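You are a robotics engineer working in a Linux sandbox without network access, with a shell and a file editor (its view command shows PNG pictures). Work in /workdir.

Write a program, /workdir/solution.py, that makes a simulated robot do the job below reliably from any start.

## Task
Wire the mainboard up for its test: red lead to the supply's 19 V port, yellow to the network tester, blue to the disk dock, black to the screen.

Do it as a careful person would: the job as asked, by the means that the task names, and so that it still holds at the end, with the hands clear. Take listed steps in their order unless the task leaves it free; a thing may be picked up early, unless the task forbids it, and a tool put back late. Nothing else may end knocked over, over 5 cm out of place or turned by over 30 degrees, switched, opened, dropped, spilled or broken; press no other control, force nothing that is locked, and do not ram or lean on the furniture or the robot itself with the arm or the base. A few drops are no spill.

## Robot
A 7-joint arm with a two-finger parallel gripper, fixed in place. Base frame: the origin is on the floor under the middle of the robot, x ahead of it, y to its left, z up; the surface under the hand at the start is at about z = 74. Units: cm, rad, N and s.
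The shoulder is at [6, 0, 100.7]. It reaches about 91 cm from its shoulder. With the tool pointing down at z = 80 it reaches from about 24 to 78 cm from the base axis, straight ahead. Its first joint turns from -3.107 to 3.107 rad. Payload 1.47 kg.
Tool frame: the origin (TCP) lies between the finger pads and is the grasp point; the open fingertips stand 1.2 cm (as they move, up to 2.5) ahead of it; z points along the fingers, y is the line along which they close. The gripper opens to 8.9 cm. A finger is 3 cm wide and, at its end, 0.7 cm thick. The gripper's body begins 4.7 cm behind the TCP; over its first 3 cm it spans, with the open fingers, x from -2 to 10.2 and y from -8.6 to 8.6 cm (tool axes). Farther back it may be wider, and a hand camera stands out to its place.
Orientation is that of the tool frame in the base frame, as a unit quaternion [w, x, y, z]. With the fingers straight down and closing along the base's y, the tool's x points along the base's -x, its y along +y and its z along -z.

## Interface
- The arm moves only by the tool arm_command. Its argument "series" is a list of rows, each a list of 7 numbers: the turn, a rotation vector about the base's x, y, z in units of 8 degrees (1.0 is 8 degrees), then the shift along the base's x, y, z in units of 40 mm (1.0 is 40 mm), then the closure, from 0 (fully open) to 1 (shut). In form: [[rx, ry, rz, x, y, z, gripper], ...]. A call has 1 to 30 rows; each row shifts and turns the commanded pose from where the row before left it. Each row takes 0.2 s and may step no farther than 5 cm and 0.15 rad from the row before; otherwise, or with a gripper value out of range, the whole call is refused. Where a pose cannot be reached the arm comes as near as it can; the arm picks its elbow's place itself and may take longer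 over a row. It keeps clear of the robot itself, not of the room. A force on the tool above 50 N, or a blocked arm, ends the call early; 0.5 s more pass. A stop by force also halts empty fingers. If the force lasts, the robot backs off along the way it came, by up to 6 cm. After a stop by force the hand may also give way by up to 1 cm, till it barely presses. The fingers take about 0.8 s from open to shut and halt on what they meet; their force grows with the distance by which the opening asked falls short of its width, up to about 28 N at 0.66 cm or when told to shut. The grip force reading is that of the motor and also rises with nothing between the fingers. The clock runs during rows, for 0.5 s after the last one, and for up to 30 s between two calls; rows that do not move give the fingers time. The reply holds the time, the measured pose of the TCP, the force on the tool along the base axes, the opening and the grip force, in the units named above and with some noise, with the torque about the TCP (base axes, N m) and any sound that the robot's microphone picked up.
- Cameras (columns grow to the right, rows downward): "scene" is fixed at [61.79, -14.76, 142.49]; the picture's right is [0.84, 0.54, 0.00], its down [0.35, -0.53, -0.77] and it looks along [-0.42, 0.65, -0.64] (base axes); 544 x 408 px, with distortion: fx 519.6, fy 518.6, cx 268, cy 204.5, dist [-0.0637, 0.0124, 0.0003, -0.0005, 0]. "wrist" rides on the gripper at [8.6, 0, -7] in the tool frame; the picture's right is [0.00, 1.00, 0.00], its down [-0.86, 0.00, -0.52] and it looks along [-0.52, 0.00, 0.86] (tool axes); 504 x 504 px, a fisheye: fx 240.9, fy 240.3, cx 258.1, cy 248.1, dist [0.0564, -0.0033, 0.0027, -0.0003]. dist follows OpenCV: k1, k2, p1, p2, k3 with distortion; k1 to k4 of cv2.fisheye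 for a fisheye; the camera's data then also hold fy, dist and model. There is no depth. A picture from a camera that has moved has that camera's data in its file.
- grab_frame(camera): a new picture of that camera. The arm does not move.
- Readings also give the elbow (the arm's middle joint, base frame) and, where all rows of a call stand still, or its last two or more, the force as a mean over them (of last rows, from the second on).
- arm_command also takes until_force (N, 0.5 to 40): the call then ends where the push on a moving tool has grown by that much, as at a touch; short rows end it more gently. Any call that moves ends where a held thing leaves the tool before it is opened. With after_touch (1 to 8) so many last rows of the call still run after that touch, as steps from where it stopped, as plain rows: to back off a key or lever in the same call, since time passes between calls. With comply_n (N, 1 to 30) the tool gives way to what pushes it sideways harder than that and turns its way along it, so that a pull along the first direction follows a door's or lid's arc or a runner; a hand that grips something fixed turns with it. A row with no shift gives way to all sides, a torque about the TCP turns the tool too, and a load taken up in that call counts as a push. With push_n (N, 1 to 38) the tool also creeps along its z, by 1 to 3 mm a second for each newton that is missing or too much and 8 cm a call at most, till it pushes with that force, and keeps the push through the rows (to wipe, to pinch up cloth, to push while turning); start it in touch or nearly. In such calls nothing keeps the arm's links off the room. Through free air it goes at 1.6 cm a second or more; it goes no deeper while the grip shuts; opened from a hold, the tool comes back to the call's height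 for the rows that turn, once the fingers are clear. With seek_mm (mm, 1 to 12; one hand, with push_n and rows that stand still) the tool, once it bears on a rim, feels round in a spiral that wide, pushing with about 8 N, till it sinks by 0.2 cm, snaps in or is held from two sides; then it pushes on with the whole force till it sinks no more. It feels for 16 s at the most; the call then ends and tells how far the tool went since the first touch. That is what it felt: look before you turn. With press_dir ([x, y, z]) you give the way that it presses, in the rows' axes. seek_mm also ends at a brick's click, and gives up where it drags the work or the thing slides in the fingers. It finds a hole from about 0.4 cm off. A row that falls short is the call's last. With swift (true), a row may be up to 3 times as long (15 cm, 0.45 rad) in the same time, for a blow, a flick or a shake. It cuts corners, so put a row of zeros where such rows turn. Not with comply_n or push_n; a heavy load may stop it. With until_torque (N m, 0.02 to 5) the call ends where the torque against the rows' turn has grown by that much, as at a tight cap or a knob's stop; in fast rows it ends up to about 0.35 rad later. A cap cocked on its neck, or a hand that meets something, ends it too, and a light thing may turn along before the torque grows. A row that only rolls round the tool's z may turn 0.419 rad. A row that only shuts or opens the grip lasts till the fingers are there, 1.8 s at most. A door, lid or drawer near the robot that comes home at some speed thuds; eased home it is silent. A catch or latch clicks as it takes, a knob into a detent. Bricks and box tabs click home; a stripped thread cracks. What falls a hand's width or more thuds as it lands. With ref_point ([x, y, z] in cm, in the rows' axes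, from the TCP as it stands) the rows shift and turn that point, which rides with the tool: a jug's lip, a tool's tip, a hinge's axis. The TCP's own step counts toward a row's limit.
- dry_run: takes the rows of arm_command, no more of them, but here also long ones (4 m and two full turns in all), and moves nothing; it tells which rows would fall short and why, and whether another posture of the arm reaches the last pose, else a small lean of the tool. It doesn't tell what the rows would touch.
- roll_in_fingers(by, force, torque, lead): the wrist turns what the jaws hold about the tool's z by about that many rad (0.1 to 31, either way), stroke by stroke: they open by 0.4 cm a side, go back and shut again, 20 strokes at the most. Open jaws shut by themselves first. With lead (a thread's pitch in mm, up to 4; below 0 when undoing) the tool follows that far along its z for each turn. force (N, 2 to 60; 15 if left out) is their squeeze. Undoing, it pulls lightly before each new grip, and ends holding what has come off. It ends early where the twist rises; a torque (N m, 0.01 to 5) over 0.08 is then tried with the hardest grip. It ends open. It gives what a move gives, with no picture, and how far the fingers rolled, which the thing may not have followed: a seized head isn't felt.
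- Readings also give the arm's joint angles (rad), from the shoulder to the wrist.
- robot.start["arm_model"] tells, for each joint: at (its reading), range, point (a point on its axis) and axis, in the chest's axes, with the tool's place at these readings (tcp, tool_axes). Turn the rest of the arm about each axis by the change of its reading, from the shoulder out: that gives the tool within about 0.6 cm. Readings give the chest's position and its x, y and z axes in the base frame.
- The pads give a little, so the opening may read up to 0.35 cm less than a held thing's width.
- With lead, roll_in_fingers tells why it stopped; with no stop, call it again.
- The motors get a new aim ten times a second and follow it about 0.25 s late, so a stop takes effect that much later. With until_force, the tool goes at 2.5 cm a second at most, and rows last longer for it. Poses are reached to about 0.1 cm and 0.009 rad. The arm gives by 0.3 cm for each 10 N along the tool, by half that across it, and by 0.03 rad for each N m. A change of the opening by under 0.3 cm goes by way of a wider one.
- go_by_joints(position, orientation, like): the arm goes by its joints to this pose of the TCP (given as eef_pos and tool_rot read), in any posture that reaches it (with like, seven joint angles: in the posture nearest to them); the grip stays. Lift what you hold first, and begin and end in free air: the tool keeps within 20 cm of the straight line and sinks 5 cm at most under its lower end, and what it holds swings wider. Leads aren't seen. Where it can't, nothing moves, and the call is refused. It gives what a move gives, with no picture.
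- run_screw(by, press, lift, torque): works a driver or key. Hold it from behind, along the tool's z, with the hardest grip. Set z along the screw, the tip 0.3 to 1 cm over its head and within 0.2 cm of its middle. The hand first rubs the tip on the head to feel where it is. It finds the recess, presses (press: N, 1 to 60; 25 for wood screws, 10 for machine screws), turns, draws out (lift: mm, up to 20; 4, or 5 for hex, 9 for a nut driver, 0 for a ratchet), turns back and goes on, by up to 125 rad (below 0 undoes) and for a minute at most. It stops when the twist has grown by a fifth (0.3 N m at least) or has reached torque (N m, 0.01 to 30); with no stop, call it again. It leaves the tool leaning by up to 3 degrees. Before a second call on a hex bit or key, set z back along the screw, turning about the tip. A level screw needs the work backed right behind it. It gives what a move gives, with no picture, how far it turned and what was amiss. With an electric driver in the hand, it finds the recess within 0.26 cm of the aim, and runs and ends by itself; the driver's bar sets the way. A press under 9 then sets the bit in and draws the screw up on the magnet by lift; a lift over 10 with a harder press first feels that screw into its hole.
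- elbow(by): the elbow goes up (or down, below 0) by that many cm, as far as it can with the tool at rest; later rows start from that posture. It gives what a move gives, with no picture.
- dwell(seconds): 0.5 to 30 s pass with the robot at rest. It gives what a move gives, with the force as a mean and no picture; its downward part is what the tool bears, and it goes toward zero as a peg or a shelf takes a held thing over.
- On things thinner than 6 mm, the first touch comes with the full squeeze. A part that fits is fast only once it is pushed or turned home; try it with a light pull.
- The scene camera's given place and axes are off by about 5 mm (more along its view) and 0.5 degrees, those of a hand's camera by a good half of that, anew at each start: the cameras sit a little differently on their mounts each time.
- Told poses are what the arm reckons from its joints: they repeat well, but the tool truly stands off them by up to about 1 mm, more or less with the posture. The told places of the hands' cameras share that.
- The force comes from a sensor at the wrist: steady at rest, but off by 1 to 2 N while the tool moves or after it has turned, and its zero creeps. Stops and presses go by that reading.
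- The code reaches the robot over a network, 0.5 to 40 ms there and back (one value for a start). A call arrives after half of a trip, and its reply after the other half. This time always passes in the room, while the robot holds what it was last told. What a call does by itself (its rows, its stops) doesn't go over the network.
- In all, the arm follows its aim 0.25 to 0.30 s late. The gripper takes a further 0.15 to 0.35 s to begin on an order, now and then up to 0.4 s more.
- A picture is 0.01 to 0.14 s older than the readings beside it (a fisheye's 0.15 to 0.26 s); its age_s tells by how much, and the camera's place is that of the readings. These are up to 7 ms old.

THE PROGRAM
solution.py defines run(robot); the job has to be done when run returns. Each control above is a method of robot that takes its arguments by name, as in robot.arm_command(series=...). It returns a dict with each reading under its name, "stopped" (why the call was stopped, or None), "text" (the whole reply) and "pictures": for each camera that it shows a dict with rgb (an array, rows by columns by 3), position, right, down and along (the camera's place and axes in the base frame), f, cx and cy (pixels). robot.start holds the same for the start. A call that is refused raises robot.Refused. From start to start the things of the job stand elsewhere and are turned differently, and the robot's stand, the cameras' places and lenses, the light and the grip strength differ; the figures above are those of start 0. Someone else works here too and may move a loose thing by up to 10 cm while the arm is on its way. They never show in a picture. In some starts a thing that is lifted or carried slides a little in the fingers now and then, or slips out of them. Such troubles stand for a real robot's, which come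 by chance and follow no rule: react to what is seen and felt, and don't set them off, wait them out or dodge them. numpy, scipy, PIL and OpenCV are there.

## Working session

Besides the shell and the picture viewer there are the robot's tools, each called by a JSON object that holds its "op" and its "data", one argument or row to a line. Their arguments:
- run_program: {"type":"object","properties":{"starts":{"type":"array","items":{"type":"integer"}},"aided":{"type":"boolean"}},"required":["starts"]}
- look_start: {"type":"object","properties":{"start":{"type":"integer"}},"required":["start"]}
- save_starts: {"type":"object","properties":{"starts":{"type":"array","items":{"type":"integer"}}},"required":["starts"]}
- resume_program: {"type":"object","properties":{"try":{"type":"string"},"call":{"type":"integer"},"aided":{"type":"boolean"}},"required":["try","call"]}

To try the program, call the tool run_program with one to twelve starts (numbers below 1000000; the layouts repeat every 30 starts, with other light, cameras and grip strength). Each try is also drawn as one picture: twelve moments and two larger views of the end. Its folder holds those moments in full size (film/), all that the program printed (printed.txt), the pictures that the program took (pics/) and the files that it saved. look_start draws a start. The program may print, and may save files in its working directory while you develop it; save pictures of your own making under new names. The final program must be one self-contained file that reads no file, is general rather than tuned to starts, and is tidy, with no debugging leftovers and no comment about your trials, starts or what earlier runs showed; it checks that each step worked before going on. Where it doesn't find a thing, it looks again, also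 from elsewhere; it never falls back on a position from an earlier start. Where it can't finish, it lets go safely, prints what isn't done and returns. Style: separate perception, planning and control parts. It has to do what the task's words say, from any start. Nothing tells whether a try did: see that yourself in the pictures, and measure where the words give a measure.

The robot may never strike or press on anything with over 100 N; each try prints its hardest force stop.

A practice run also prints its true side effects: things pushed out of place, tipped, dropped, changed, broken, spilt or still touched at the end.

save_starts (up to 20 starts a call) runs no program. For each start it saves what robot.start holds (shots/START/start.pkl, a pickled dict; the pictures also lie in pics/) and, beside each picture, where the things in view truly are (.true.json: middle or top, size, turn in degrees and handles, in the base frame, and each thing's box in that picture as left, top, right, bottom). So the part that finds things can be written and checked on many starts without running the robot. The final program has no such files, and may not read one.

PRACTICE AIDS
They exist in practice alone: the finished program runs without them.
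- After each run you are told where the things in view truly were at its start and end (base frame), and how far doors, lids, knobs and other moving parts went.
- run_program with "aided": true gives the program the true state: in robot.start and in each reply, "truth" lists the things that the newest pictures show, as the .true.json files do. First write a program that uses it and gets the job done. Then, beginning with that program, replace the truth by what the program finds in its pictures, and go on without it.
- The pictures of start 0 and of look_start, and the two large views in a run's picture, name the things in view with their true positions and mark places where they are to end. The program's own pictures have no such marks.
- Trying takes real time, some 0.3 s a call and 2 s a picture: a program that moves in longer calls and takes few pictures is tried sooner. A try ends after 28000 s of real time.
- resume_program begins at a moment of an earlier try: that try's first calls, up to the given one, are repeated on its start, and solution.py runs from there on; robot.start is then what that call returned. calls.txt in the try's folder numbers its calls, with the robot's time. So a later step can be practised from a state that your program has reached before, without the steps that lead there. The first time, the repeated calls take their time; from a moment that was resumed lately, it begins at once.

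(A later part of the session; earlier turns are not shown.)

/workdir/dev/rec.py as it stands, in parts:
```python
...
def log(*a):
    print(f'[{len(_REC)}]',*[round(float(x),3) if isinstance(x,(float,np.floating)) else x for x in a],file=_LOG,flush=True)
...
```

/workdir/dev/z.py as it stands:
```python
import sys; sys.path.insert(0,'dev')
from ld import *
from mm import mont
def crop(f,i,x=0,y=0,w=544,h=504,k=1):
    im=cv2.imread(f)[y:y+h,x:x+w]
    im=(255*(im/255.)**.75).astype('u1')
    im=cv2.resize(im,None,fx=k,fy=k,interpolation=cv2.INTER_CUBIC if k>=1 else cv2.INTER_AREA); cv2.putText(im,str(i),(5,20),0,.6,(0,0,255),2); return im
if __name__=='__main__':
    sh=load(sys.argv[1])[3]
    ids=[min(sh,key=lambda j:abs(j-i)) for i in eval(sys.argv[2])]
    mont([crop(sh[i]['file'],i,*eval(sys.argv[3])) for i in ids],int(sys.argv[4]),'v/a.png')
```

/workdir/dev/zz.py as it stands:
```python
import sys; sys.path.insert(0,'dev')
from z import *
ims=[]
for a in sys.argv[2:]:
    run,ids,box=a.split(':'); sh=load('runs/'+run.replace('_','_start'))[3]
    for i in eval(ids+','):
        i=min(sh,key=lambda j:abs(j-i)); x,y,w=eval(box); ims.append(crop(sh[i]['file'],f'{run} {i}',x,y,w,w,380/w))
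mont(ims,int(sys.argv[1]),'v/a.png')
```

{"op": "run_program", "data": {
  "starts": [42,46,40,38,17,18,19,37]
}}

```text
start 42: the program ran to its end; ended at 486 s after 310 calls; force stops 0; side effects: none; picture: runs/010_start42/film.png
truly, at the start (base frame, cm): red lead middle [26.1, 44.0, 74.3]; red plug middle [32.0, 53.7, 74.5], turned -48.0 degrees; red plug middle [36.2, 49.1, 74.5], turned -48.0 degrees; yellow lead middle [36.6, 33.6, 74.3]; yellow plug middle [38.1, 45.0, 74.6], turned -23.0 degrees; yellow plug middle [43.8, 42.6, 74.6], turned -23.0 degrees; blue lead middle [48.3, 21.6, 74.5]; blue plug middle [49.9, 32.4, 74.4], turned -22.0 degrees; blue plug middle [55.6, 30.0, 74.4], turned -22.0 degrees; black lead middle [42.5, 12.7, 74.3]; black plug middle [45.7, 23.6, 74.5], turned -32.0 degrees; black plug middle [51.0, 20.2, 74.5], turned -32.0 degrees
truly, at the end (base frame, cm): red lead middle [29.7, 44.9, 75.4]; red plug middle [32.0, 57.5, 76.4], turned -45.0 degrees; red plug middle [42.2, 47.2, 76.7], turned -45.0 degrees; yellow lead middle [34.0, 42.6, 77.1]; yellow plug middle [39.2, 53.9, 81.4], turned -45.0 degrees; yellow plug middle [45.4, 44.4, 76.6], turned -45.0 degrees; blue lead middle [44.3, 30.3, 75.3]; blue plug middle [48.2, 41.3, 76.6], turned -45.0 degrees; blue plug middle [56.1, 33.3, 76.4], turned -45.0 degrees; black lead middle [50.8, 26.3, 77.0]; black plug middle [51.2, 38.3, 76.7], turned -45.0 degrees; black plug middle [62.3, 30.6, 81.2], turned -45.0 degrees; red tape gun middle [15.1, 63.0, 76.9], turned 55.0 degrees; hinge box middle [15.1, 83.7, 75.2], turned 45.0 degrees; brown carton right top flap middle [4.5, 79.4, 74.4], turned to -0.0 degrees (shut 90.0, open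 0.0); brown carton right wall middle [-1.2, 73.7, 74.4], turned to 2.0 degrees (shut 90.0, open 0.0)
truly, parts that move: brown carton right top flap turns from 90 (shut) to 0 (open) degrees: -0 at the start, -0 to -0 on the way, -0 at the end; brown carton right wall turns from 90 (shut) to 0 (open) degrees: 2 at the start, 2 to 2 on the way, 2 at the end; brown carton right bottom flap turns from 90 (shut) to 0 (open) degrees: -0 at the start, -0 to -0 on the way, -0 at the end
Done: the red lead joins board DC IN and supply left.
Done: the yellow lead joins board LAN and tester LAN.
Done: the blue lead joins board USB and dock USB.
Done: the black lead joins board VIDEO and screen VIDEO.

start 46: the program ran to its end; ended at 448 s after 293 calls; force stops 0; side effects: none; picture: runs/010_start46/film.png
truly, at the start (base frame, cm): red lead middle [23.8, 40.1, 74.3]; red plug middle [29.2, 50.1, 74.5], turned -45.0 degrees; red plug middle [33.6, 45.7, 74.5], turned -45.0 degrees; yellow lead middle [33.8, 31.6, 74.3]; yellow plug middle [39.4, 41.7, 74.6], turned -45.0 degrees; yellow plug middle [43.8, 37.3, 74.6], turned -45.0 degrees; blue lead middle [41.1, 19.8, 74.2]; blue plug middle [48.0, 28.8, 74.4], turned -54.0 degrees; blue plug middle [51.7, 23.8, 74.4], turned -54.0 degrees; black lead middle [51.7, 19.0, 74.3]; black plug middle [59.5, 27.4, 74.5], turned -64.0 degrees; black plug middle [62.3, 21.9, 74.5], turned -64.0 degrees
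truly, at the end (base frame, cm): red lead middle [33.2, 41.5, 75.4]; red plug middle [35.5, 53.9, 76.4], turned -45.0 degrees; red plug middle [45.8, 43.7, 76.6], turned -45.0 degrees; yellow lead middle [37.7, 39.1, 76.8]; yellow plug middle [42.8, 50.5, 81.4], turned -45.0 degrees; yellow plug middle [48.8, 40.8, 76.6], turned -45.0 degrees; blue lead middle [48.3, 26.1, 75.3]; blue plug middle [51.7, 37.7, 76.7], turned -45.0 degrees; blue plug middle [59.7, 29.8, 76.4], turned -44.0 degrees; black lead middle [54.6, 22.6, 77.0]; black plug middle [54.7, 34.7, 76.7], turned -45.0 degrees; black plug middle [65.8, 27.1, 81.2], turned -45.0 degrees; red tape gun middle [18.6, 59.5, 76.9], turned 55.0 degrees; hinge box middle [18.6, 80.1, 75.2], turned 45.0 degrees; brown carton right top flap middle [8.0, 75.9, 74.4], turned to -0.0 degrees (shut 90.0, open 0.0); brown carton right wall middle [2.4, 70.2, 74.4], turned to 2.0 degrees (shut 90.0, open 0.0)
truly, parts that move: brown carton right top flap turns from 90 (shut) to 0 (open) degrees: -0 at the start, -0 to -0 on the way, -0 at the end; brown carton right wall turns from 90 (shut) to 0 (open) degrees: 2 at the start, 2 to 2 on the way, 2 at the end; brown carton back top flap turns from 90 (shut) to 0 (open) degrees: 0 at the start, 0 to 0 on the way, 0 at the end; brown carton right bottom flap turns from 90 (shut) to 0 (open) degrees: -0 at the start, -0 to -0 on the way, -0 at the end
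Done: the red lead joins board DC IN and supply left.
Done: the yellow lead joins board LAN and tester LAN.
Done: the blue lead joins board USB and dock USB.
Done: the black lead joins board VIDEO and screen VIDEO.

start 40: the program ran to its end; ended at 2632 s after 1635 calls; force stops 0; side effects: none; picture: runs/010_start40/film.png
truly, at the start (base frame, cm): red lead middle [27.3, 33.6, 74.2]; red plug middle [30.2, 44.6, 74.5], turned -31.0 degrees; red plug middle [35.5, 41.4, 74.5], turned -31.0 degrees; yellow lead middle [34.6, 43.0, 74.4]; yellow plug middle [40.4, 53.1, 74.6], turned -49.0 degrees; yellow plug middle [44.5, 48.5, 74.6], turned -49.0 degrees; blue lead middle [38.9, 26.4, 74.2]; blue plug middle [41.7, 37.4, 74.4], turned -30.0 degrees; blue plug middle [47.1, 34.3, 74.4], turned -30.0 degrees; black lead middle [47.2, 19.1, 74.3]; black plug middle [55.3, 26.9, 74.5], turned -62.0 degrees; black plug middle [58.2, 21.4, 74.5], turned -62.0 degrees
truly, at the end (base frame, cm): red lead middle [33.3, 48.5, 75.2]; red plug middle [35.5, 61.0, 76.4], turned -44.0 degrees; red plug middle [45.8, 50.7, 76.6], turned -45.0 degrees; yellow lead middle [37.6, 44.3, 75.0]; yellow plug middle [43.8, 53.9, 74.6], turned -59.0 degrees; yellow plug middle [48.9, 47.9, 76.6], turned -46.0 degrees; blue lead middle [48.0, 33.4, 75.4]; blue plug middle [51.7, 44.8, 76.6], turned -45.0 degrees; blue plug middle [59.6, 36.9, 76.4], turned -45.0 degrees; black lead middle [54.0, 30.0, 77.2]; black plug middle [54.7, 41.8, 76.6], turned -44.0 degrees; black plug middle [65.9, 34.2, 81.3], turned -45.0 degrees; red tape gun middle [18.6, 66.5, 76.9], turned 55.0 degrees; hinge box middle [18.6, 87.2, 75.2], turned 45.0 degrees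; brown carton right top flap middle [8.0, 82.9, 74.4], turned to -0.0 degrees (shut 90.0, open 0.0); brown carton right wall middle [2.4, 77.3, 74.4], turned to 2.0 degrees (shut 90.0, open 0.0)
truly, parts that move: brown carton right wall turns from 90 (shut) to 0 (open) degrees: 2 at the start, 2 to 2 on the way, 2 at the end; brown carton right bottom flap turns from 90 (shut) to 0 (open) degrees: -0 at the start, -0 to -0 on the way, -0 at the end; brown carton right top flap turns from 90 (shut) to 0 (open) degrees: -0 at the start, -0 to -0 on the way, -0 at the end; brown carton back top flap turns from 90 (shut) to 0 (open) degrees: 0 at the start, 0 to 0 on the way, 0 at the end; brown carton back wall turns from 90 (shut) to 0 (open) degrees: 178 at the start, 178 to 178 on the way, 178 at the end; brown carton back bottom flap turns from 90 (shut) to 0 (open) degrees: 0 at the start, 0 to 0 on the way, 0 at the end
The yellow lead: the plug isn't where it was seen.
The yellow lead: the plug isn't where it was seen.
The yellow lead: the plug isn't where it was seen.
The yellow lead: the plug isn't where it was seen.
The yellow lead: the plug isn't where it was seen.
The yellow lead: the plug isn't where it was seen.
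The yellow lead: the plug isn't where it was seen.
The yellow lead: the plug isn't where it was seen.
The yellow lead: the plug isn't where it was seen.
The yellow lead: the plug isn't where it was seen.
The yellow lead: the plug isn't where it was seen.
The yellow lead: the plug isn't where it was seen.
The yellow lead: the plug isn't where it was seen.
The yellow lead: the plug isn't where it was seen.
The yellow lead: the plug isn't where it was seen.
The yellow lead: the plug isn't where it was seen.
The yellow lead: the plug isn't where it was seen.
The yellow lead: the plug isn't where it was seen.
The yellow lead: the plug isn't where it was seen.
The yellow lead: the plug isn't where it was seen.
The yellow lead: the plug isn't where it was seen.
Done: the red lead joins board DC IN and supply left.
Not done: the yellow lead isn't plugged in at tester LAN.
Done: the blue lead joins board USB and dock USB.
Done: the black lead joins board VIDEO and screen VIDEO.

start 38: the program ran to its end; ended at 504 s after 319 calls; force stops 0; side effects: none; picture: runs/010_start38/film.png
truly, at the start (base frame, cm): red lead middle [17.2, 61.1, 74.3]; red plug middle [27.4, 66.2, 74.5], turned -79.0 degrees; red plug middle [28.5, 60.1, 74.5], turned -79.0 degrees; yellow lead middle [23.4, 47.9, 74.3]; yellow plug middle [32.6, 54.8, 74.6], turned -69.0 degrees; yellow plug middle [34.9, 49.0, 74.6], turned -69.0 degrees; blue lead middle [31.9, 47.4, 74.3]; blue plug middle [41.1, 54.1, 74.4], turned -70.0 degrees; blue plug middle [43.2, 48.2, 74.4], turned -70.0 degrees; black lead middle [28.6, 30.7, 74.2]; black plug middle [37.3, 38.0, 74.5], turned -66.0 degrees; black plug middle [39.8, 32.4, 74.5], turned -66.0 degrees; red tape gun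 middle [11.5, 73.6, 76.9], turned 55.0 degrees
truly, at the end (base frame, cm): red lead middle [26.2, 55.6, 75.4]; red plug middle [28.5, 68.1, 76.4], turned -45.0 degrees; red plug middle [38.7, 57.8, 76.6], turned -45.0 degrees; yellow lead middle [30.6, 53.3, 76.8]; yellow plug middle [35.7, 64.6, 81.3], turned -45.0 degrees; yellow plug middle [41.8, 55.0, 76.6], turned -46.0 degrees; blue lead middle [40.9, 42.0, 75.5]; blue plug middle [52.2, 43.9, 76.5], turned -49.0 degrees; blue plug middle [44.7, 51.8, 76.6], turned -44.0 degrees; black lead middle [47.7, 36.8, 76.9]; black plug middle [47.6, 48.9, 76.7], turned -45.0 degrees; black plug middle [58.8, 41.2, 81.2], turned -45.0 degrees; red tape gun middle [11.5, 73.6, 76.9], turned 55.0 degrees; hinge box middle [11.5, 94.3, 75.2], turned 45.0 degrees; brown carton right top flap middle [0.9, 90.0, 74.4], turned to -0.0 degrees (shut 90.0, open 0.0); brown carton right wall middle [-4.7, 84.3, 74.4], turned to 2.0 degrees (shut 90.0, open 0.0)
truly, parts that move: brown carton right wall turns from 90 (shut) to 0 (open) degrees: 2 at the start, 2 to 2 on the way, 2 at the end; brown carton right bottom flap turns from 90 (shut) to 0 (open) degrees: -0 at the start, -0 to -0 on the way, -0 at the end; brown carton right top flap turns from 90 (shut) to 0 (open) degrees: -0 at the start, -0 to -0 on the way, -0 at the end; brown carton back top flap turns from 90 (shut) to 0 (open) degrees: 0 at the start, 0 to 0 on the way, 0 at the end
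The black lead: something is in the fingers' way.
Done: the red lead joins board DC IN and supply left.
Done: the yellow lead joins board LAN and tester LAN.
Done: the blue lead joins board USB and dock USB.
Done: the black lead joins board VIDEO and screen VIDEO.

start 17: the program ran to its end; ended at 440 s after 296 calls; force stops 0; side effects: none; picture: runs/010_start17/film.png
truly, at the start (base frame, cm): red lead middle [21.7, 49.6, 74.3]; red plug middle [29.3, 58.0, 74.5], turned -58.0 degrees; red plug middle [32.6, 52.8, 74.5], turned -58.0 degrees; yellow lead middle [29.9, 38.2, 74.3]; yellow plug middle [35.3, 48.4, 74.6], turned -44.0 degrees; yellow plug middle [39.8, 44.1, 74.6], turned -44.0 degrees; blue lead middle [41.8, 27.4, 74.2]; blue plug middle [44.2, 38.1, 74.4], turned -23.0 degrees; blue plug middle [49.9, 35.7, 74.4], turned -23.0 degrees; black lead middle [38.8, 14.6, 74.2]; black plug middle [45.0, 24.1, 74.5], turned -49.0 degrees; black plug middle [49.0, 19.4, 74.5], turned -49.0 degrees
truly, at the end (base frame, cm): red lead middle [29.7, 45.0, 75.4]; red plug middle [32.0, 57.4, 76.4], turned -44.0 degrees; red plug middle [42.2, 47.2, 76.6], turned -45.0 degrees; yellow lead middle [34.2, 42.5, 76.7]; yellow plug middle [39.2, 53.9, 81.3], turned -45.0 degrees; yellow plug middle [45.4, 44.4, 76.6], turned -45.0 degrees; blue lead middle [44.0, 30.5, 75.4]; blue plug middle [48.2, 41.2, 76.6], turned -45.0 degrees; blue plug middle [56.1, 33.3, 76.5], turned -45.0 degrees; black lead middle [50.5, 26.4, 77.1]; black plug middle [51.2, 38.3, 76.7], turned -45.0 degrees; black plug middle [62.3, 30.6, 81.2], turned -45.0 degrees; red tape gun middle [15.1, 63.0, 76.9], turned 55.0 degrees; hinge box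 middle [15.1, 83.7, 75.2], turned 45.0 degrees; brown carton right top flap middle [4.5, 79.4, 74.4], turned to -0.0 degrees (shut 90.0, open 0.0); brown carton right wall middle [-1.2, 73.7, 74.4], turned to 2.0 degrees (shut 90.0, open 0.0)
truly, parts that move: brown carton right wall turns from 90 (shut) to 0 (open) degrees: 2 at the start, 2 to 2 on the way, 2 at the end; brown carton right bottom flap turns from 90 (shut) to 0 (open) degrees: -0 at the start, -0 to -0 on the way, -0 at the end; brown carton back top flap turns from 90 (shut) to 0 (open) degrees: 0 at the start, 0 to 0 on the way, 0 at the end; brown carton right top flap turns from 90 (shut) to 0 (open) degrees: -0 at the start, -0 to -0 on the way, -0 at the end
Done: the red lead joins board DC IN and supply left.
Done: the yellow lead joins board LAN and tester LAN.
Done: the blue lead joins board USB and dock USB.
Done: the black lead joins board VIDEO and screen VIDEO.

start 18: the program ran to its end; ended at 492 s after 297 calls; force stops 0; side effects: none; picture: runs/010_start18/film.png
truly, at the start (base frame, cm): red lead middle [25.7, 33.2, 74.3]; red plug middle [27.4, 44.4, 74.5], turned -25.0 degrees; red plug middle [33.0, 41.8, 74.5], turned -25.0 degrees; yellow lead middle [33.9, 28.5, 74.3]; yellow plug middle [38.4, 39.2, 74.6], turned -39.0 degrees; yellow plug middle [43.2, 35.3, 74.6], turned -39.0 degrees; blue lead middle [42.6, 17.3, 74.3]; blue plug middle [46.4, 28.0, 74.4], turned -36.0 degrees; blue plug middle [51.5, 24.3, 74.5], turned -35.0 degrees; black lead middle [47.0, 18.0, 74.4]; black plug middle [57.1, 22.9, 74.5], turned -77.0 degrees; black plug middle [58.3, 17.1, 74.5], turned -81.0 degrees
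truly, at the end (base frame, cm): red lead middle [29.8, 37.8, 75.4]; red plug middle [32.0, 50.4, 76.5], turned -45.0 degrees; red plug middle [42.3, 40.1, 76.6], turned -45.0 degrees; yellow lead middle [33.9, 35.9, 76.9]; yellow plug middle [39.3, 46.9, 81.4], turned -45.0 degrees; yellow plug middle [45.4, 37.3, 76.7], turned -45.0 degrees; blue lead middle [44.5, 23.9, 75.5]; blue plug middle [48.2, 34.1, 76.6], turned -45.0 degrees; blue plug middle [56.1, 26.3, 76.4], turned -47.0 degrees; black lead middle [49.5, 20.0, 77.6]; black plug middle [51.2, 31.2, 76.6], turned -45.0 degrees; black plug middle [62.3, 23.6, 81.3], turned -46.0 degrees; red tape gun middle [15.1, 55.9, 76.9], turned 55.0 degrees; hinge box middle [15.1, 76.6, 75.2], turned 45.0 degrees; brown carton right top flap middle [4.5, 72.3, 74.4], turned to -0.0 degrees (shut 90.0, open 0.0); brown carton right wall middle [-1.2, 66.7, 74.4], turned to 2.0 degrees (shut 90.0, open 0.0)
truly, parts that move: brown carton right wall turns from 90 (shut) to 0 (open) degrees: 2 at the start, 2 to 2 on the way, 2 at the end; brown carton right bottom flap turns from 90 (shut) to 0 (open) degrees: -0 at the start, -0 to -0 on the way, -0 at the end; brown carton right top flap turns from 90 (shut) to 0 (open) degrees: -0 at the start, -0 to -0 on the way, -0 at the end
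Done: the red lead joins board DC IN and supply left.
Done: the yellow lead joins board LAN and tester LAN.
Done: the blue lead joins board USB and dock USB.
Done: the black lead joins board VIDEO and screen VIDEO.

start 19: the program ran to its end; ended at 459 s after 300 calls; force stops 0; side effects: none; picture: runs/010_start19/film.png
truly, at the start (base frame, cm): red lead middle [16.0, 54.9, 74.3]; red plug middle [22.7, 64.0, 74.5], turned -53.0 degrees; red plug middle [26.5, 59.1, 74.5], turned -53.0 degrees; yellow lead middle [22.0, 41.4, 74.3]; yellow plug middle [22.4, 52.9, 74.6], turned -18.0 degrees; yellow plug middle [28.3, 51.1, 74.6], turned -18.0 degrees; blue lead middle [30.5, 38.9, 74.2]; blue plug middle [34.5, 49.5, 74.4], turned -37.0 degrees; blue plug middle [39.5, 45.8, 74.4], turned -37.0 degrees; black lead middle [35.2, 31.4, 74.3]; black plug middle [42.5, 40.1, 74.5], turned -56.0 degrees; black plug middle [45.9, 34.9, 74.5], turned -56.0 degrees
truly, at the end (base frame, cm): red lead middle [19.1, 55.6, 75.4]; red plug middle [21.4, 68.1, 76.5], turned -45.0 degrees; red plug middle [31.6, 57.8, 76.6], turned -45.0 degrees; yellow lead middle [23.4, 53.3, 77.1]; yellow plug middle [28.7, 64.6, 81.4], turned -45.0 degrees; yellow plug middle [34.8, 55.0, 76.6], turned -45.0 degrees; blue lead middle [33.9, 40.4, 75.3]; blue plug middle [37.6, 51.8, 76.6], turned -45.0 degrees; blue plug middle [45.4, 43.9, 76.3], turned -46.0 degrees; black lead middle [39.9, 37.1, 76.9]; black plug middle [40.5, 48.9, 76.7], turned -45.0 degrees; black plug middle [51.7, 41.2, 81.2], turned -45.0 degrees; red tape gun middle [4.5, 73.6, 76.9], turned 55.0 degrees; hinge box middle [4.5, 94.3, 75.2], turned 45.0 degrees; brown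 carton right top flap middle [-6.2, 90.0, 74.4], turned to -0.0 degrees (shut 90.0, open 0.0); brown carton right wall middle [-11.8, 84.3, 74.4], turned to 2.0 degrees (shut 90.0, open 0.0)
truly, parts that move: brown carton right top flap turns from 90 (shut) to 0 (open) degrees: -0 at the start, -0 to -0 on the way, -0 at the end; brown carton right wall turns from 90 (shut) to 0 (open) degrees: 2 at the start, 2 to 2 on the way, 2 at the end; brown carton back top flap turns from 90 (shut) to 0 (open) degrees: 0 at the start, 0 to 0 on the way, 0 at the end; brown carton right bottom flap turns from 90 (shut) to 0 (open) degrees: -0 at the start, -0 to -0 on the way, -0 at the end
Done: the red lead joins board DC IN and supply left.
Done: the yellow lead joins board LAN and tester LAN.
Done: the blue lead joins board USB and dock USB.
Done: the black lead joins board VIDEO and screen VIDEO.

start 37: the program ran to its end; ended at 484 s after 326 calls; force stops 0; side effects: none; picture: runs/010_start37/film.png
truly, at the start (base frame, cm): red lead middle [22.2, 46.3, 74.3]; red plug middle [29.1, 55.3, 74.5], turned -54.0 degrees; red plug middle [32.7, 50.3, 74.5], turned -54.0 degrees; yellow lead middle [30.5, 37.4, 74.3]; yellow plug middle [37.8, 46.4, 74.6], turned -55.0 degrees; yellow plug middle [41.3, 41.3, 74.6], turned -55.0 degrees; blue lead middle [45.4, 33.6, 74.2]; blue plug middle [50.0, 43.9, 74.4], turned -40.0 degrees; blue plug middle [54.8, 40.0, 74.4], turned -40.0 degrees; black lead middle [45.5, 22.5, 74.3]; black plug middle [55.2, 28.4, 74.5], turned -75.0 degrees; black plug middle [56.8, 22.4, 74.5], turned -75.0 degrees
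truly, at the end (base frame, cm): red lead middle [33.3, 48.5, 75.3]; red plug middle [35.6, 61.0, 76.4], turned -44.0 degrees; red plug middle [45.8, 50.7, 76.6], turned -45.0 degrees; yellow lead middle [37.7, 46.2, 76.9]; yellow plug middle [42.8, 57.5, 81.4], turned -45.0 degrees; yellow plug middle [48.9, 47.9, 76.6], turned -45.0 degrees; blue lead middle [48.2, 33.2, 75.4]; blue plug middle [51.7, 44.8, 76.6], turned -45.0 degrees; blue plug middle [59.6, 36.9, 76.4], turned -45.0 degrees; black lead middle [53.8, 30.4, 77.1]; black plug middle [54.7, 41.8, 76.7], turned -45.0 degrees; black plug middle [65.9, 34.1, 81.2], turned -44.0 degrees; red tape gun middle [18.6, 66.5, 76.9], turned 55.0 degrees; hinge box middle [18.6, 87.2, 75.2], turned 45.0 degrees; brown carton right top flap middle [8.0, 82.9, 74.4], turned to -0.0 degrees (shut 90.0, open 0.0); brown carton right wall middle [2.3, 77.3, 74.4], turned to 2.0 degrees (shut 90.0, open 0.0)
truly, parts that move: brown carton right wall turns from 90 (shut) to 0 (open) degrees: 2 at the start, 2 to 2 on the way, 2 at the end; brown carton right bottom flap turns from 90 (shut) to 0 (open) degrees: -0 at the start, -0 to -0 on the way, -0 at the end; brown carton right top flap turns from 90 (shut) to 0 (open) degrees: -0 at the start, -0 to -0 on the way, -0 at the end
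Done: the red lead joins board DC IN and supply left.
Done: the yellow lead joins board LAN and tester LAN.
Done: the blue lead joins board USB and dock USB.
Done: the black lead joins board VIDEO and screen VIDEO.
```

```bash
cd /workdir; grep -v '   \. ' runs/010_start40/log.txt | head -75 | cut -c1-130
```

```text
[11] calib 44 [51.311 47.267 73.94   0.784  0.199 -0.055  0.334  0.002  0.006  0.001] 0.145 68 0.094
[11] 19V supply left [[0.8587079048156738, 0.8305624127388], [0.8561715483665466, 0.8051999807357788]]
[11] 19V supply right [[0.8603251576423645, 0.891014039516449], [0.8463926911354065, 0.8959223628044128], [0.8794574737548828, 0.9
[15] cand red [-13.97    7.356] 16 0.906 
[15] cand red [-15.453  13.298] 14 0.874 
[15] cand yellow [-2.36  11.648] -5 0.894 
[15] cand yellow [-2.748  5.525] -3 0.89 
[15] cand yellow [-17.134   6.293] 9 0.344 
[15] cand blue [-12.386   0.075] 14 0.751 
[15] cand blue [-10.794  -5.941] 14 0.741 
[15] cand black [-10.038 -17.716] -17 0.9 
[15] cand black [-11.815 -23.694] -17 0.755 
[15] hover yellow None 0.097 1.9
[17] cand yellow [-2.696  5.571] -3 0.955 
[17] cand yellow [-2.266 11.692] -5 0.924 
[17] cand yellow [-20.371   6.038] 177 0.321 
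[17] close 0.955 [0.05  0.049 0.   ] 
[17] take 0.046 1.9 2.5 False
[22] park  [-2.689  5.57   0.618] [-3.589 -0.841  0.65 ]
[31] cand red [-15.432  13.309] 14 0.868 
[31] cand red [-13.941   7.361] 15 0.822 
[31] cand yellow [-2.318 11.676] -3 0.886 
[31] cand yellow [-3.643 -0.924] -18 0.88 
[31] cand blue [-12.351   0.043] 14 0.738 
[31] cand blue [-10.739  -6.   ] 13 0.735 
[31] cand black [-10.007 -17.686] -17 0.897 
[31] cand black [-11.779 -23.715] -18 0.766 
[31] hover red board DC IN 0.067 1.9
[34] cand red [-13.933   7.332] 14 0.926 
[34] cand red [-15.463  13.283] 14 0.854 
[34] close 0.926 [-0.   -0.03  0.  ] 
[34] take 0.755 1.9 2.2 True
[40] held [-1.897  0.     2.152] 1.07 [0.15 0.08] 
[44] stage board DC IN [0.18 0.11] 
[46] touch -0.355
[47] seek 0.073 snap
[49] pull 4.482
[50] SEATED board DC IN [-0.08   0.042  0.014]
[55] share board DC IN 1.0
[58] cand red [-15.367  13.938] 24 0.852 
[58] hover red supply left 0.025 1.9
[61] cand red [-15.387  13.918] 24 0.91 
[61] close 0.91 [-0.027 -0.01   0.   ] 
[61] take 0.04 1.9 2.2 True
[67] held [-1.89   0.     2.205] 1.07 [0.15 0.14] 
[71] stage supply left [0.24 0.14] 
[73] touch 0.023
[74] seek 0.069 snap
[76] pull 2.191
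[77] SEATED supply left [-0.069  0.02   0.011]
[82] share supply left 1.0
[85] cand yellow [-5.255  0.116] -48 0.87 
[85] cand yellow [-0.001  9.825] -37 0.848 
[85] cand yellow [-12.019   8.128] -42 0.329 
[85] cand blue [-10.77  -5.88] 14 0.679 
[85] cand blue [-12.364   0.087] 14 0.667 
[85] cand black [ -9.993 -17.599] -16 0.868 
[85] cand black [-11.869 -23.724] -20 0.812 
[85] cand black [-12.203 -28.337] 96 0.59 
[85] hover yellow board LAN 0.074 1.9
[87] cand yellow [-5.225  0.142] -48 0.945 
[87] cand yellow [-0.091  9.884] -37 0.903 
[87] cand yellow [-17.419  12.243] 144 0.397 
[87] cand yellow [-11.706   7.71 ] -43 0.305 
[87] close 0.945 [0.   0.04 0.  ] 
[87] take 0.067 1.9 2.5 True
[93] held [-1.958  0.     2.086] 1.45 [0.09 0.02] 
[97] stage board LAN [0.12 0.05] 
[99] touch -0.723
[100] seek 0.003 snap
[102] pull 2.842
[103] SEATED board LAN [-0.01   0.007 -0.008]
[108] share board LAN 1.0
[123] cand yellow [-2.361  2.275] -173 0.351 
[132] hover yellow tester LAN 24.09 0.3
```

```bash
cd /workdir && python3 dev/zz.py 3 010_40:15,31,58,85,111,135:70,60,360; python3 dev/sum.py 010 | cut -c1-150 | awk '/==/{n=0} {if(n++<12) print}'; grep -h drift runs/010*/log.txt | awk '{$1="";$2="";$3="";print}' | tr -d '[]' | sort | uniq | awk '{print $(NF-2),$(NF-1),$NF}' | python3 -c "
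import sys,numpy as np
a=np.loadtxt(sys.stdin); print(len(a),np.percentile(abs(a),[0,5,50,90,100],axis=0))"; grep -h share runs/010*/log.txt | awk '{print $NF}' | sort -n | head -3
```

```text
== 010_start17 seated 8 Done: the red lead joins board DC IN and supply left.
Done: the yellow lead joins board LAN and tester LAN.
Done: the blue lead joins board USB and dock USB.
Done: the black lead joins board VIDEO and screen VIDEO.

  [22] prepark yellow 0.042 1.9
  [128] seek 0.622 
  [226] park [-13.251 -10.871 0.526] [-12.037 -15.365 0.55 ] | black board VIDEO 1.503 3.6
== 010_start18 seated 8 Done: the red lead joins board DC IN and supply left.
Done: the yellow lead joins board LAN and tester LAN.
Done: the blue lead joins board USB and dock USB.
Done: the black lead joins board VIDEO and screen VIDEO.

  [23] prepark yellow 0.032 1.9
  [148] prepark black 0.3 2.5
== 010_start19 seated 8 Done: the red lead joins board DC IN and supply left.
Done: the yellow lead joins board LAN and tester LAN.
Done: the blue lead joins board USB and dock USB.
Done: the black lead joins board VIDEO and screen VIDEO.

  [75] NOTE draw clear 0.628 | yellow board LAN 0.124 1.9
  [106] park [-10.333 10.095 0.66 ] [-12.979 6.18 0.65 ] | yellow tester LAN 2.112 9.0
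  [150] prepark black 0.0 1.9
== 010_start37 seated 9 Done: the red lead joins board DC IN and supply left.
Done: the yellow lead joins board LAN and tester LAN.
Done: the blue lead joins board USB and dock USB.
Done: the black lead joins board VIDEO and screen VIDEO.

  [208] park [ -3.216 -11.728 0.55 ] [-15.961 -15.356 0.55 ] | black board VIDEO 2.094 8.0
  [266] NOTE reseat board DC IN [-0.21 0.06 0. ] | black board VIDEO 0.0 1.9
  [272] seek 0.161 
== 010_start38 seated 8 The black lead: something is in the fingers' way.
Done: the red lead joins board DC IN and supply left.
Done: the yellow lead joins board LAN and tester LAN.
Done: the blue lead joins board USB and dock USB.
Done: the black lead joins board VIDEO and screen VIDEO.

  [22] prepark yellow 0.049 1.9
  [90] prepark blue 0.368 2.2
  [190] stage dock USB [0.57 0.38] 
  [193] seek 0.16 
  [237] SETBACK something is in the fingers' way | black board VIDEO 0.425 1.9
  [251] park [-13.28 -7.169 0.594] [-12. -14.25 0.55] | black board VIDEO 1.569 3.1
== 010_start40 seated 7 The yellow lead: the plug isn't where it was seen.
The yellow lead: the plug isn't where it was seen.
The yellow lead: the plug isn't where it was seen.
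The yellow lead: the plug isn't where it was seen.
The yellow lead: the plug isn't where it was seen.
The yellow lead: the plug isn't where it was 
  [22] prepark yellow 0.046 1.9
  [135] SETBACK the plug isn't where it was seen | yellow tester LAN 0.067 1.9
  [164] SETBACK the plug isn't where it was seen | yellow tester LAN 0.067 1.9
  [281] park [-11.911 -24.187 0.508] [ -7.581 -20.064 0.55 ] | black screen VIDEO 0.0 1.9
  [374] park [-2.692 10.097 0.6 ] [-3.25 13. 0.65] | yellow tester LAN 4.028 0.3
  [415] park [-2.688 10.227 0.628] [-3.25 13.5 0.65] | yellow tester LAN 3.764 0.3
== 010_start42 seated 8 Done: the red lead joins board DC IN and supply left.
Done: the yellow lead joins board LAN and tester LAN.
Done: the blue lead joins board USB and dock USB.
Done: the black lead joins board VIDEO and screen VIDEO.

  [23] prepark yellow 0.038 1.9
  [119] park [-8.66 8.928 0.65 ] [-12.211 5.144 0.65 ] | yellow tester LAN 2.119 9.0
  [241] park [-14.203 -12.543 0.564] [-16.049 -15.56 0.55 ] | black board VIDEO 2.118 5.0
== 010_start46 seated 8 Done: the red lead joins board DC IN and supply left.
Done: the yellow lead joins board LAN and tester LAN.
Done: the blue lead joins board USB and dock USB.
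Done: the black lead joins board VIDEO and screen VIDEO.

  [103] held [-1.905 0. 2.087] 1.44 [0.15 1.28] 
  [107] stage tester LAN [-1.11 1.28] 
  [129] prepark black 0.0 1.9
  [226] park [-12.401 -4.884 0.55 ] [-10.265 -7.677 0.55 ] | black board VIDEO 1.905 6.0
88 [[0.      0.      0.915  ]
 [0.      0.      0.95505]
 [0.03    0.03    0.986  ]
 [0.09    0.06    0.994  ]
 [0.21    0.12    0.997  ]]
0.928
1.0
1.0
```

View /workdir/v/a.png

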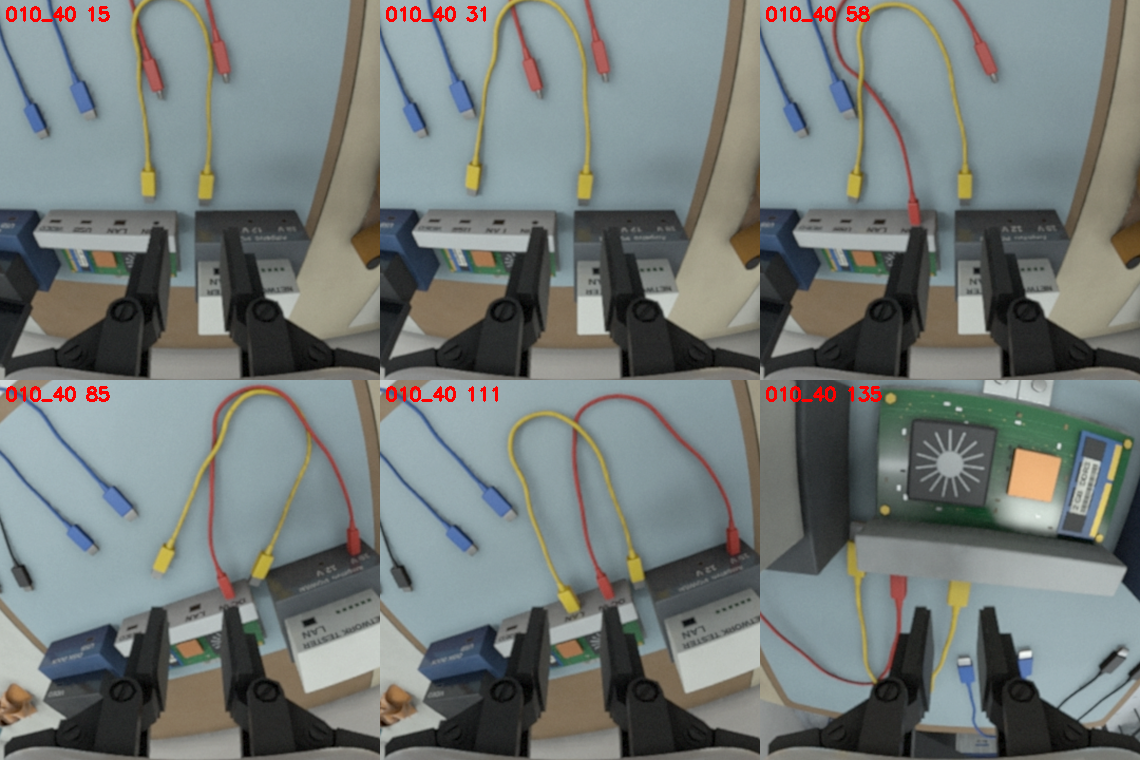

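```bash
cd /workdir && grep -v '   \. ' runs/010_start40/log.txt | sed -n '/^\[3[3-9][0-9]\]/,$p' | grep -v drift | head -60 | cut -c1-110; grep '^\[3[67][0-9]\]    \.' runs/010_start40/log.txt | tail -14 | cut -c1-190 | sed 's/  */ /g'; python3 dev/zz.py 3 010_40:364,368,408:70,60,360
```

```text
[351] cand yellow [-2.756  9.98 ] 178 0.304 
[357] cand yellow [-2.623  9.949] -180 0.31 
[366] hover yellow tester LAN 5.357 -0.4
[369] close 0.463 [ 0.054 -0.147  0.   ] 
[369] take 4.028 0.3 2.0 False
[374] park  [-2.692 10.097  0.6  ] [-3.25 13.    0.65]
[395] cand yellow [-2.47  10.118] 177 0.313 
[404] hover yellow tester LAN 5.306 -0.4
[407] close 0.454 [ 0.199 -0.094  0.   ] 
[407] take 3.764 0.3 2.5 False
[415] park  [-2.688 10.227  0.628] [-3.25 13.5   0.65]
[424] cand yellow [-2.705 10.154] 172 0.301 
[427] cand yellow [-2.344  2.411] 170 0.351 
[430] cand yellow [-2.784 10.317] 168 0.306 
[445] hover yellow tester LAN 23.748 0.3
[448] cand yellow [-2.56  2.36] 0 0.645 
[448] SETBACK the plug isn't where it was seen
[453] cand yellow [-2.739 10.199] 172 0.328 
[456] cand yellow [-2.319  2.399] 170 0.359 
[474] hover yellow tester LAN 28.314 -0.4
[477] cand yellow [-2.59   2.371] -1 0.631 
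[477] SETBACK the plug isn't where it was seen
[482] cand yellow [-2.703 10.165] 173 0.315 
[485] cand yellow [-2.319  2.399] 170 0.351 
[488] cand yellow [-2.688 10.123] 173 0.3 
[503] hover yellow tester LAN 28.312 -0.4
[506] cand yellow [-2.59  2.4 ] 0 0.656 
[506] SETBACK the plug isn't where it was seen
[511] cand yellow [-2.679 10.193] 172 0.317 
[514] cand yellow [-2.339  2.438] 169 0.336 
[532] hover yellow tester LAN 23.506 0.3
[535] cand yellow [-2.56  2.46] 0 0.67 
[535] SETBACK the plug isn't where it was seen
[540] cand yellow [-2.605 10.146] 172 0.331 
[543] cand yellow [-2.313  2.425] 169 0.325 
[561] hover yellow tester LAN 4.911 -0.4
[564] close 0.426 [ 0.157 -0.1    0.   ] 
[564] take 2.454 -0.4 2.5 False
[572] park  [-2.741 10.266  0.628] [-3.25 13.5   0.65]
[581] cand yellow [-2.82  10.482] 168 0.328 
[584] cand yellow [-2.339  2.438] 169 0.346 
[596] cand yellow [-2.811 10.519] 165 0.359 
[602] hover yellow tester LAN 2.187 -0.4
[605] cand yellow [-2.833 10.761] 162 0.306 
[605] close 0.505 [ 0.089 -0.236  0.   ] 
[605] take 4.7 -0.4 2.0 False
[610] park  [-2.834 10.769  0.6  ] [-3.   14.5   0.65]
[622] cand yellow [-2.354  2.395] 170 0.35 
[634] cand yellow [-2.792 10.731] 160 0.443 
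[640] cand yellow [-2.327  9.346] -153 0.308 
[640] hover yellow tester LAN 3.604 -0.4
[643] cand yellow [-2.379 10.528] 164 0.398 
[643] close 0.608 [-0.442  0.064  0.   ] 
[643] take 5.124 -0.4 2.0 False
[648] park  [-2.458 10.54   0.578] [-3.25 14.    0.65]
[660] cand yellow [-2.361  2.355] 170 0.341 
[672] cand yellow [-2.82  10.665] 163 0.35 
[678] hover yellow tester LAN 4.021 -0.4
[681] cand yellow [-2.533 10.518] 165 0.405 
[681] close 0.405 [-0.317  0.054  0.   ] 
[364] . go_ t 540.1 d [0. 0. 0.] p [ 63.66 -22.87 89.97] F [ 0.1 -0.1 0. ] M [0.01 0.01 0. ] w 2.52 q3,7 -0.014 2.824 
[365] . arm t 540.9 d [0. 0. 0.] p [ 63.66 -22.87 89.97] F [ 0. -0.2 0.2] M [0.03 0.01 0. ] w 2.52 q3,7 -0.014 2.824 
[367] . go_ t 549.0 d [0. 0. 0.] p [63.73 7.09 89.47] F [0.4 0.5 0.6] M [-0.06 0.05 -0.03] w 2.52 q3,7 0.293 -2.854 
[368] . arm t 550.6 d [ 5.28 -0.01 -4.65] p [69. 7.09 84.77] F [0.9 0.5 0.4] M [-0.11 0.13 -0.03] w 2.2 q3,7 0.269 -2.861 
[370] . arm t 553.3 d [-1.66 0.11 -0.15] p [67.32 7.21 84.6 ] F [0.5 0.4 0.6] M [-0.04 0.06 -0.03] w 2.0 q3,7 0.257 -2.737 
[371] . arm t 556.5 d [ 0. 0. -6.4] p [67.33 7.21 78.25] F [-0.4 0.6 -0.3] M [-0.1 -0.06 0. ] w 2.0 q3,7 0.25 -2.717 {'until_force': 4} 
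[372] . arm t 559.1 d [ 0. 0. -1.6] p [67.35 7.25 76.67] F [-0.4 -0.5 -0.1] M [ 0.08 -0.05 0. ] w 2.0 q3,7 0.246 -2.712 {'until_force': 3} 
[373] . arm t 561.0 d [0. 0. 0.] p [67.35 7.25 76.69] F [-0.3 -0.3 -0.1] M [ 0.06 -0.01 0. ] w 1.45 q3,7 0.248 -2.712 
[374] . arm t 562.6 d [0. 0. 0.] p [67.35 7.25 76.69] F [-0.3 -0.2 0. ] M [ 0.01 -0.03 0.01] w 1.45 q3,7 0.248 -2.712 
[375] . arm t 564.0 d [0. 0. 1.65] p [67.36 7.23 78.38] F [0.1 0. 0. ] M [0.02 0.02 0. ] w 1.45 q3,7 0.255 -2.716 {'until_force': 5} 
[376] . arm t 565.7 d [-1.18 2.94 0. ] p [67.13 8.24 78.39] F [-0.4 0.1 -0.1] M [ 0.06 -0.04 0.02] w 1.48 q3,7 0.164 -2.314 {'until_force': 5} stopped in row 6: force
[377] . arm t 568.5 d [ 0. 0. -1.7] p [67.15 8.24 76.74] F [0.1 0.2 0. ] M [-0.02 0.01 0. ] w 1.48 q3,7 0.164 -2.311 {'until_force': 3} 
[378] . arm t 570.1 d [0. 0. 0.] p [67.1 8.2 76.75] F [-2.1 -0.7 1.2] M [ 0.04 -0.1 0.07] w 2.2 q3,7 0.166 -2.313 
[379] . arm t 571.3 d [0. 0. 6.] p [67.13 8.27 82.74] F [-0.4 0.1 0.2] M [ 0. -0.04 0. ] w 2.27 q3,7 0.187 -2.314 
```

View /workdir/v/a.png

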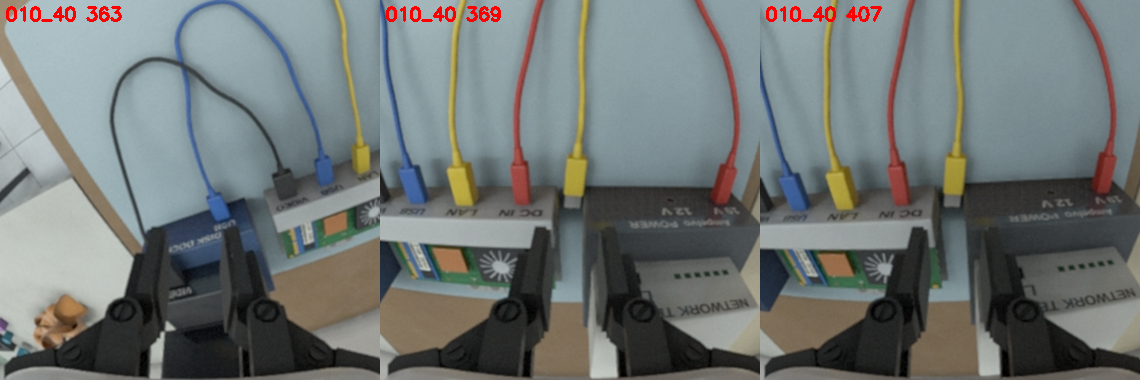

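```bash
cd /workdir && cat > dev/lg.sh <<'E'
#!/bin/bash
# lg.sh 010_38 from to
awk -v a=$2 -v b=$3 '{n=substr($1,2)+0} n>=a&&n<=b' runs/${1/_/_start}/log.txt | sed 's/  */ /g; s/\[ /[/g; s/ \]/]/g; s/ q3,7 [-0-9.]* [-0-9.]*//; s/ \. arm t [0-9.]*//' | cut -c1-${4:-260}
E
chmod +x dev/lg.sh; dev/lg.sh 010_38 185 203; grep 'drift dock' runs/010_start38/log.txt; echo; dev/lg.sh 010_17 127 132; echo; dev/lg.sh 010_37 266 276; grep 'drift board DC' runs/010_start37/log.txt;  python3 dev/zz.py 3 010_38:82,99,176,186,190,203:70,60,360
```

```text
[185] d [0. 0. 0.] p [64.71 -0.69 76.66] F [-0.2 0.1 -0.2] M [-0.01 -0.04 0.] w 1.59 
[186] held [-1.904 0. 2.288] 1.59 [0.54 0.02] 
[187] d [0. 0. 5.11] p [64.74 -0.69 81.73] F [-0.1 0.2 -0.5] M [-0.02 -0.01 0.] w 1.59 
[188] d [-1.34 -5.47 0.] p [63.42 -6.17 81.78] F [2.8 3.3 -2.5] M [-0.49 0.46 -0.03] w 1.59 
[189] d [0. 0. -3.1] p [63.46 -6.14 78.7] F [2.8 3. -2.4] M [-0.46 0.42 -0.04] w 1.59 
[190] stage dock USB [0.57 0.38] 
[191] d [2.3 -0.01 0.] p [65.69 -6.21 78.65] F [2.7 3.7 -2.5] M [-0.54 0.43 -0.03] w 1.59 
[192] d [2.4 -0.01 0.] p [67.19 -6.14 78.77] F [0.4 0.1 0.1] M [0.06 -0.04 0.01] w 1.59 {'until_force': 5} stopped in row 11: force
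[192] touch -0.307
[193] d [0. 0. 0.] p [67.86 -6.12 78.98] F [-8.1 -0. 0.3] M [0.16 -0.13 -0.07] w 1.59 {'push_n': 15, 'seek_mm': 6} the tool went since the first touch: [0.4, 0.43, 0.21] | stopped in row 10: it sank and bears again, or is held from two sides
[193] seek 0.16 
[194] d [0. 0. 0.] p [68.19 -6.1 78.74] F [-19.2 -0.2 4.2] M [0.08 -0.08 -0.11] w 1.59 {'push_n': 22} 
[195] d [0. 0. 0.] p [68.19 -6.1 78.74] F [-21.1 -0.1 4.] M [0.08 -0.08 -0.11] w 1.59 
[196] d [-0.14 0. 0.] p [68.19 -6.1 78.73] F [-16.9 0.1 2.7] M [0.04 0.03 -0.06] w 1.59 
[196] pull 4.122
[197] d [0.14 -0. 0.] p [68.19 -6.1 78.73] F [-20.6 -0.1 3.9] M [0.06 -0.03 -0.06] w 1.59 
[197] SEATED dock USB [0.131 0.072 -0.083]
[198] d [0. 0. 0.] p [68.19 -6.1 78.74] F [-0.7 -0.2 0.3] M [0.06 -0.04 -0.01] w 2.41 
[199] d [0. 0. 6.] p [68.98 -6.1 84.94] F [-0.1 -0.3 -0.1] M [0.05 -0.02 -0.02] w 2.41 
[200] d [-4.5 0.01 4.69] p [64.48 -6.1 89.72] F [0. -0.6 -0.1] M [0.07 -0.01 -0.02] w 2.41 
[201] d [0. 0. 0.] p [64.46 -6.08 89.62] F [-0.1 -0.4 -0.2] M [0.04 -0.03 -0.02] w 4.51 
[202] share dock USB 0.928
[203] . go_ t 331.7 d [0. 0. 0.] p [60.69 -3.29 91.9] F [-0.9 -1.6 0.8] M [0.25 -0.16 0.03] w 4.51 
[292] drift dock USB [-0.03  0.03] 0.99

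[127] d [2.8 -0.01 0.] p [64.13 10.42 83.39] F [-1.8 -0.4 -0.8] M [0.05 0.02 0.01] w 1.43 {'until_force': 5} stopped in row 11: force
[127] touch -0.054
[128] d [0. 0. 0.] p [65.08 10.45 83.49] F [-10.5 -0.4 0.2] M [-0. 0.08 -0.02] w 1.43 {'push_n': 15, 'seek_mm': 6} the tool went since the first touch: [0.63, 0.68, 0.1] | stopped in row 10: it sank and bears again, or is held from two sides
[128] seek 0.622 
[129] d [0. 0. 0.] p [65.5 10.47 83.58] F [-19. -2.8 7.2] M [0.02 0.42 -0.05] w 1.43 {'push_n': 22} 
[130] d [0. 0. 0.] p [65.52 10.47 83.57] F [-19.8 -2.9 7.6] M [0.01 0.28 -0.01] w 1.43 heard: snap
[131] d [-0.14 0. 0.] p [65.53 10.46 83.58] F [-17.3 -2.5 6.7] M [-0.01 0.14 -0.02] w 1.43 
[131] pull 2.446
[132] d [0.14 -0. 0.] p [65.53 10.46 83.58] F [-22.6 -3.8 8.4] M [0.04 0.06 -0.06] w 1.43 
[132] SEATED tester LAN [-0.214 0.065 -0.17]

[266] drift board DC IN [-0.21 0.06] 0.964
[266] NOTE reseat board DC IN [-0.21 0.06 0.]
[267] d [3.56 0.11 -4.93] p [67.31 3.54 84.53] F [1.4 -0.2 0.5] M [-0.04 0.19 0.12] w 2.13 
[268] d [0. 0. -4.4] p [67.27 3.59 80.09] F [-0.1 -0.2 0.1] M [0.02 -0.02 0.01] w 2.13 {'until_force': 4} 
[269] d [0. 0. -1.6] p [67.27 3.52 78.47] F [0.1 -0.3 0.] M [0.04 0.02 0.01] w 2.13 {'until_force': 3} 
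[270] d [0. 0. 0.] p [67.27 3.52 78.49] F [0.1 -0.2 0.1] M [0.03 0.04 0.] w 1.1 
[271] d [0. 0. 0.] p [67.28 3.5 78.48] F [0.4 -0.5 0.] M [0.01 0.07 -0.02] w 1.1 
[271] touch -0.79
[272] d [0. 0. 0.] p [67.35 3.36 78.6] F [-7.8 -0.2 0.3] M [0.04 0.22 0.02] w 1.1 {'push_n': 15, 'seek_mm': 6} the tool went since the first touch: [0.15, -0.1, 0.11]
[272] seek 0.161 
[273] d [0. 0. 0.] p [67.39 3.37 78.62] F [-21.3 -0.4 5.1] M [0.02 0.33 -0.01] w 1.06 {'push_n': 22} 
[274] d [0. 0. 0.] p [67.39 3.37 78.62] F [-22.4 -0.3 5.4] M [-0. 0.33 0.] w 1.06 
[275] d [-0.14 -0. 0.] p [67.39 3.37 78.62] F [-17.8 -0.8 4.] M [-0. 0.33 -0.03] w 1.06 
[275] pull 4.631
[276] d [0.14 0. 0.] p [67.4 3.37 78.63] F [-23.3 -1.3 5.7] M [0.01 0.38 -0.04] w 1.1 
[276] SEATED board DC IN [-0.141 -0.043 0.098]
[266] drift board DC IN [-0.21  0.06] 0.964
[316] drift board DC IN [0.03 0.03] 0.982
```

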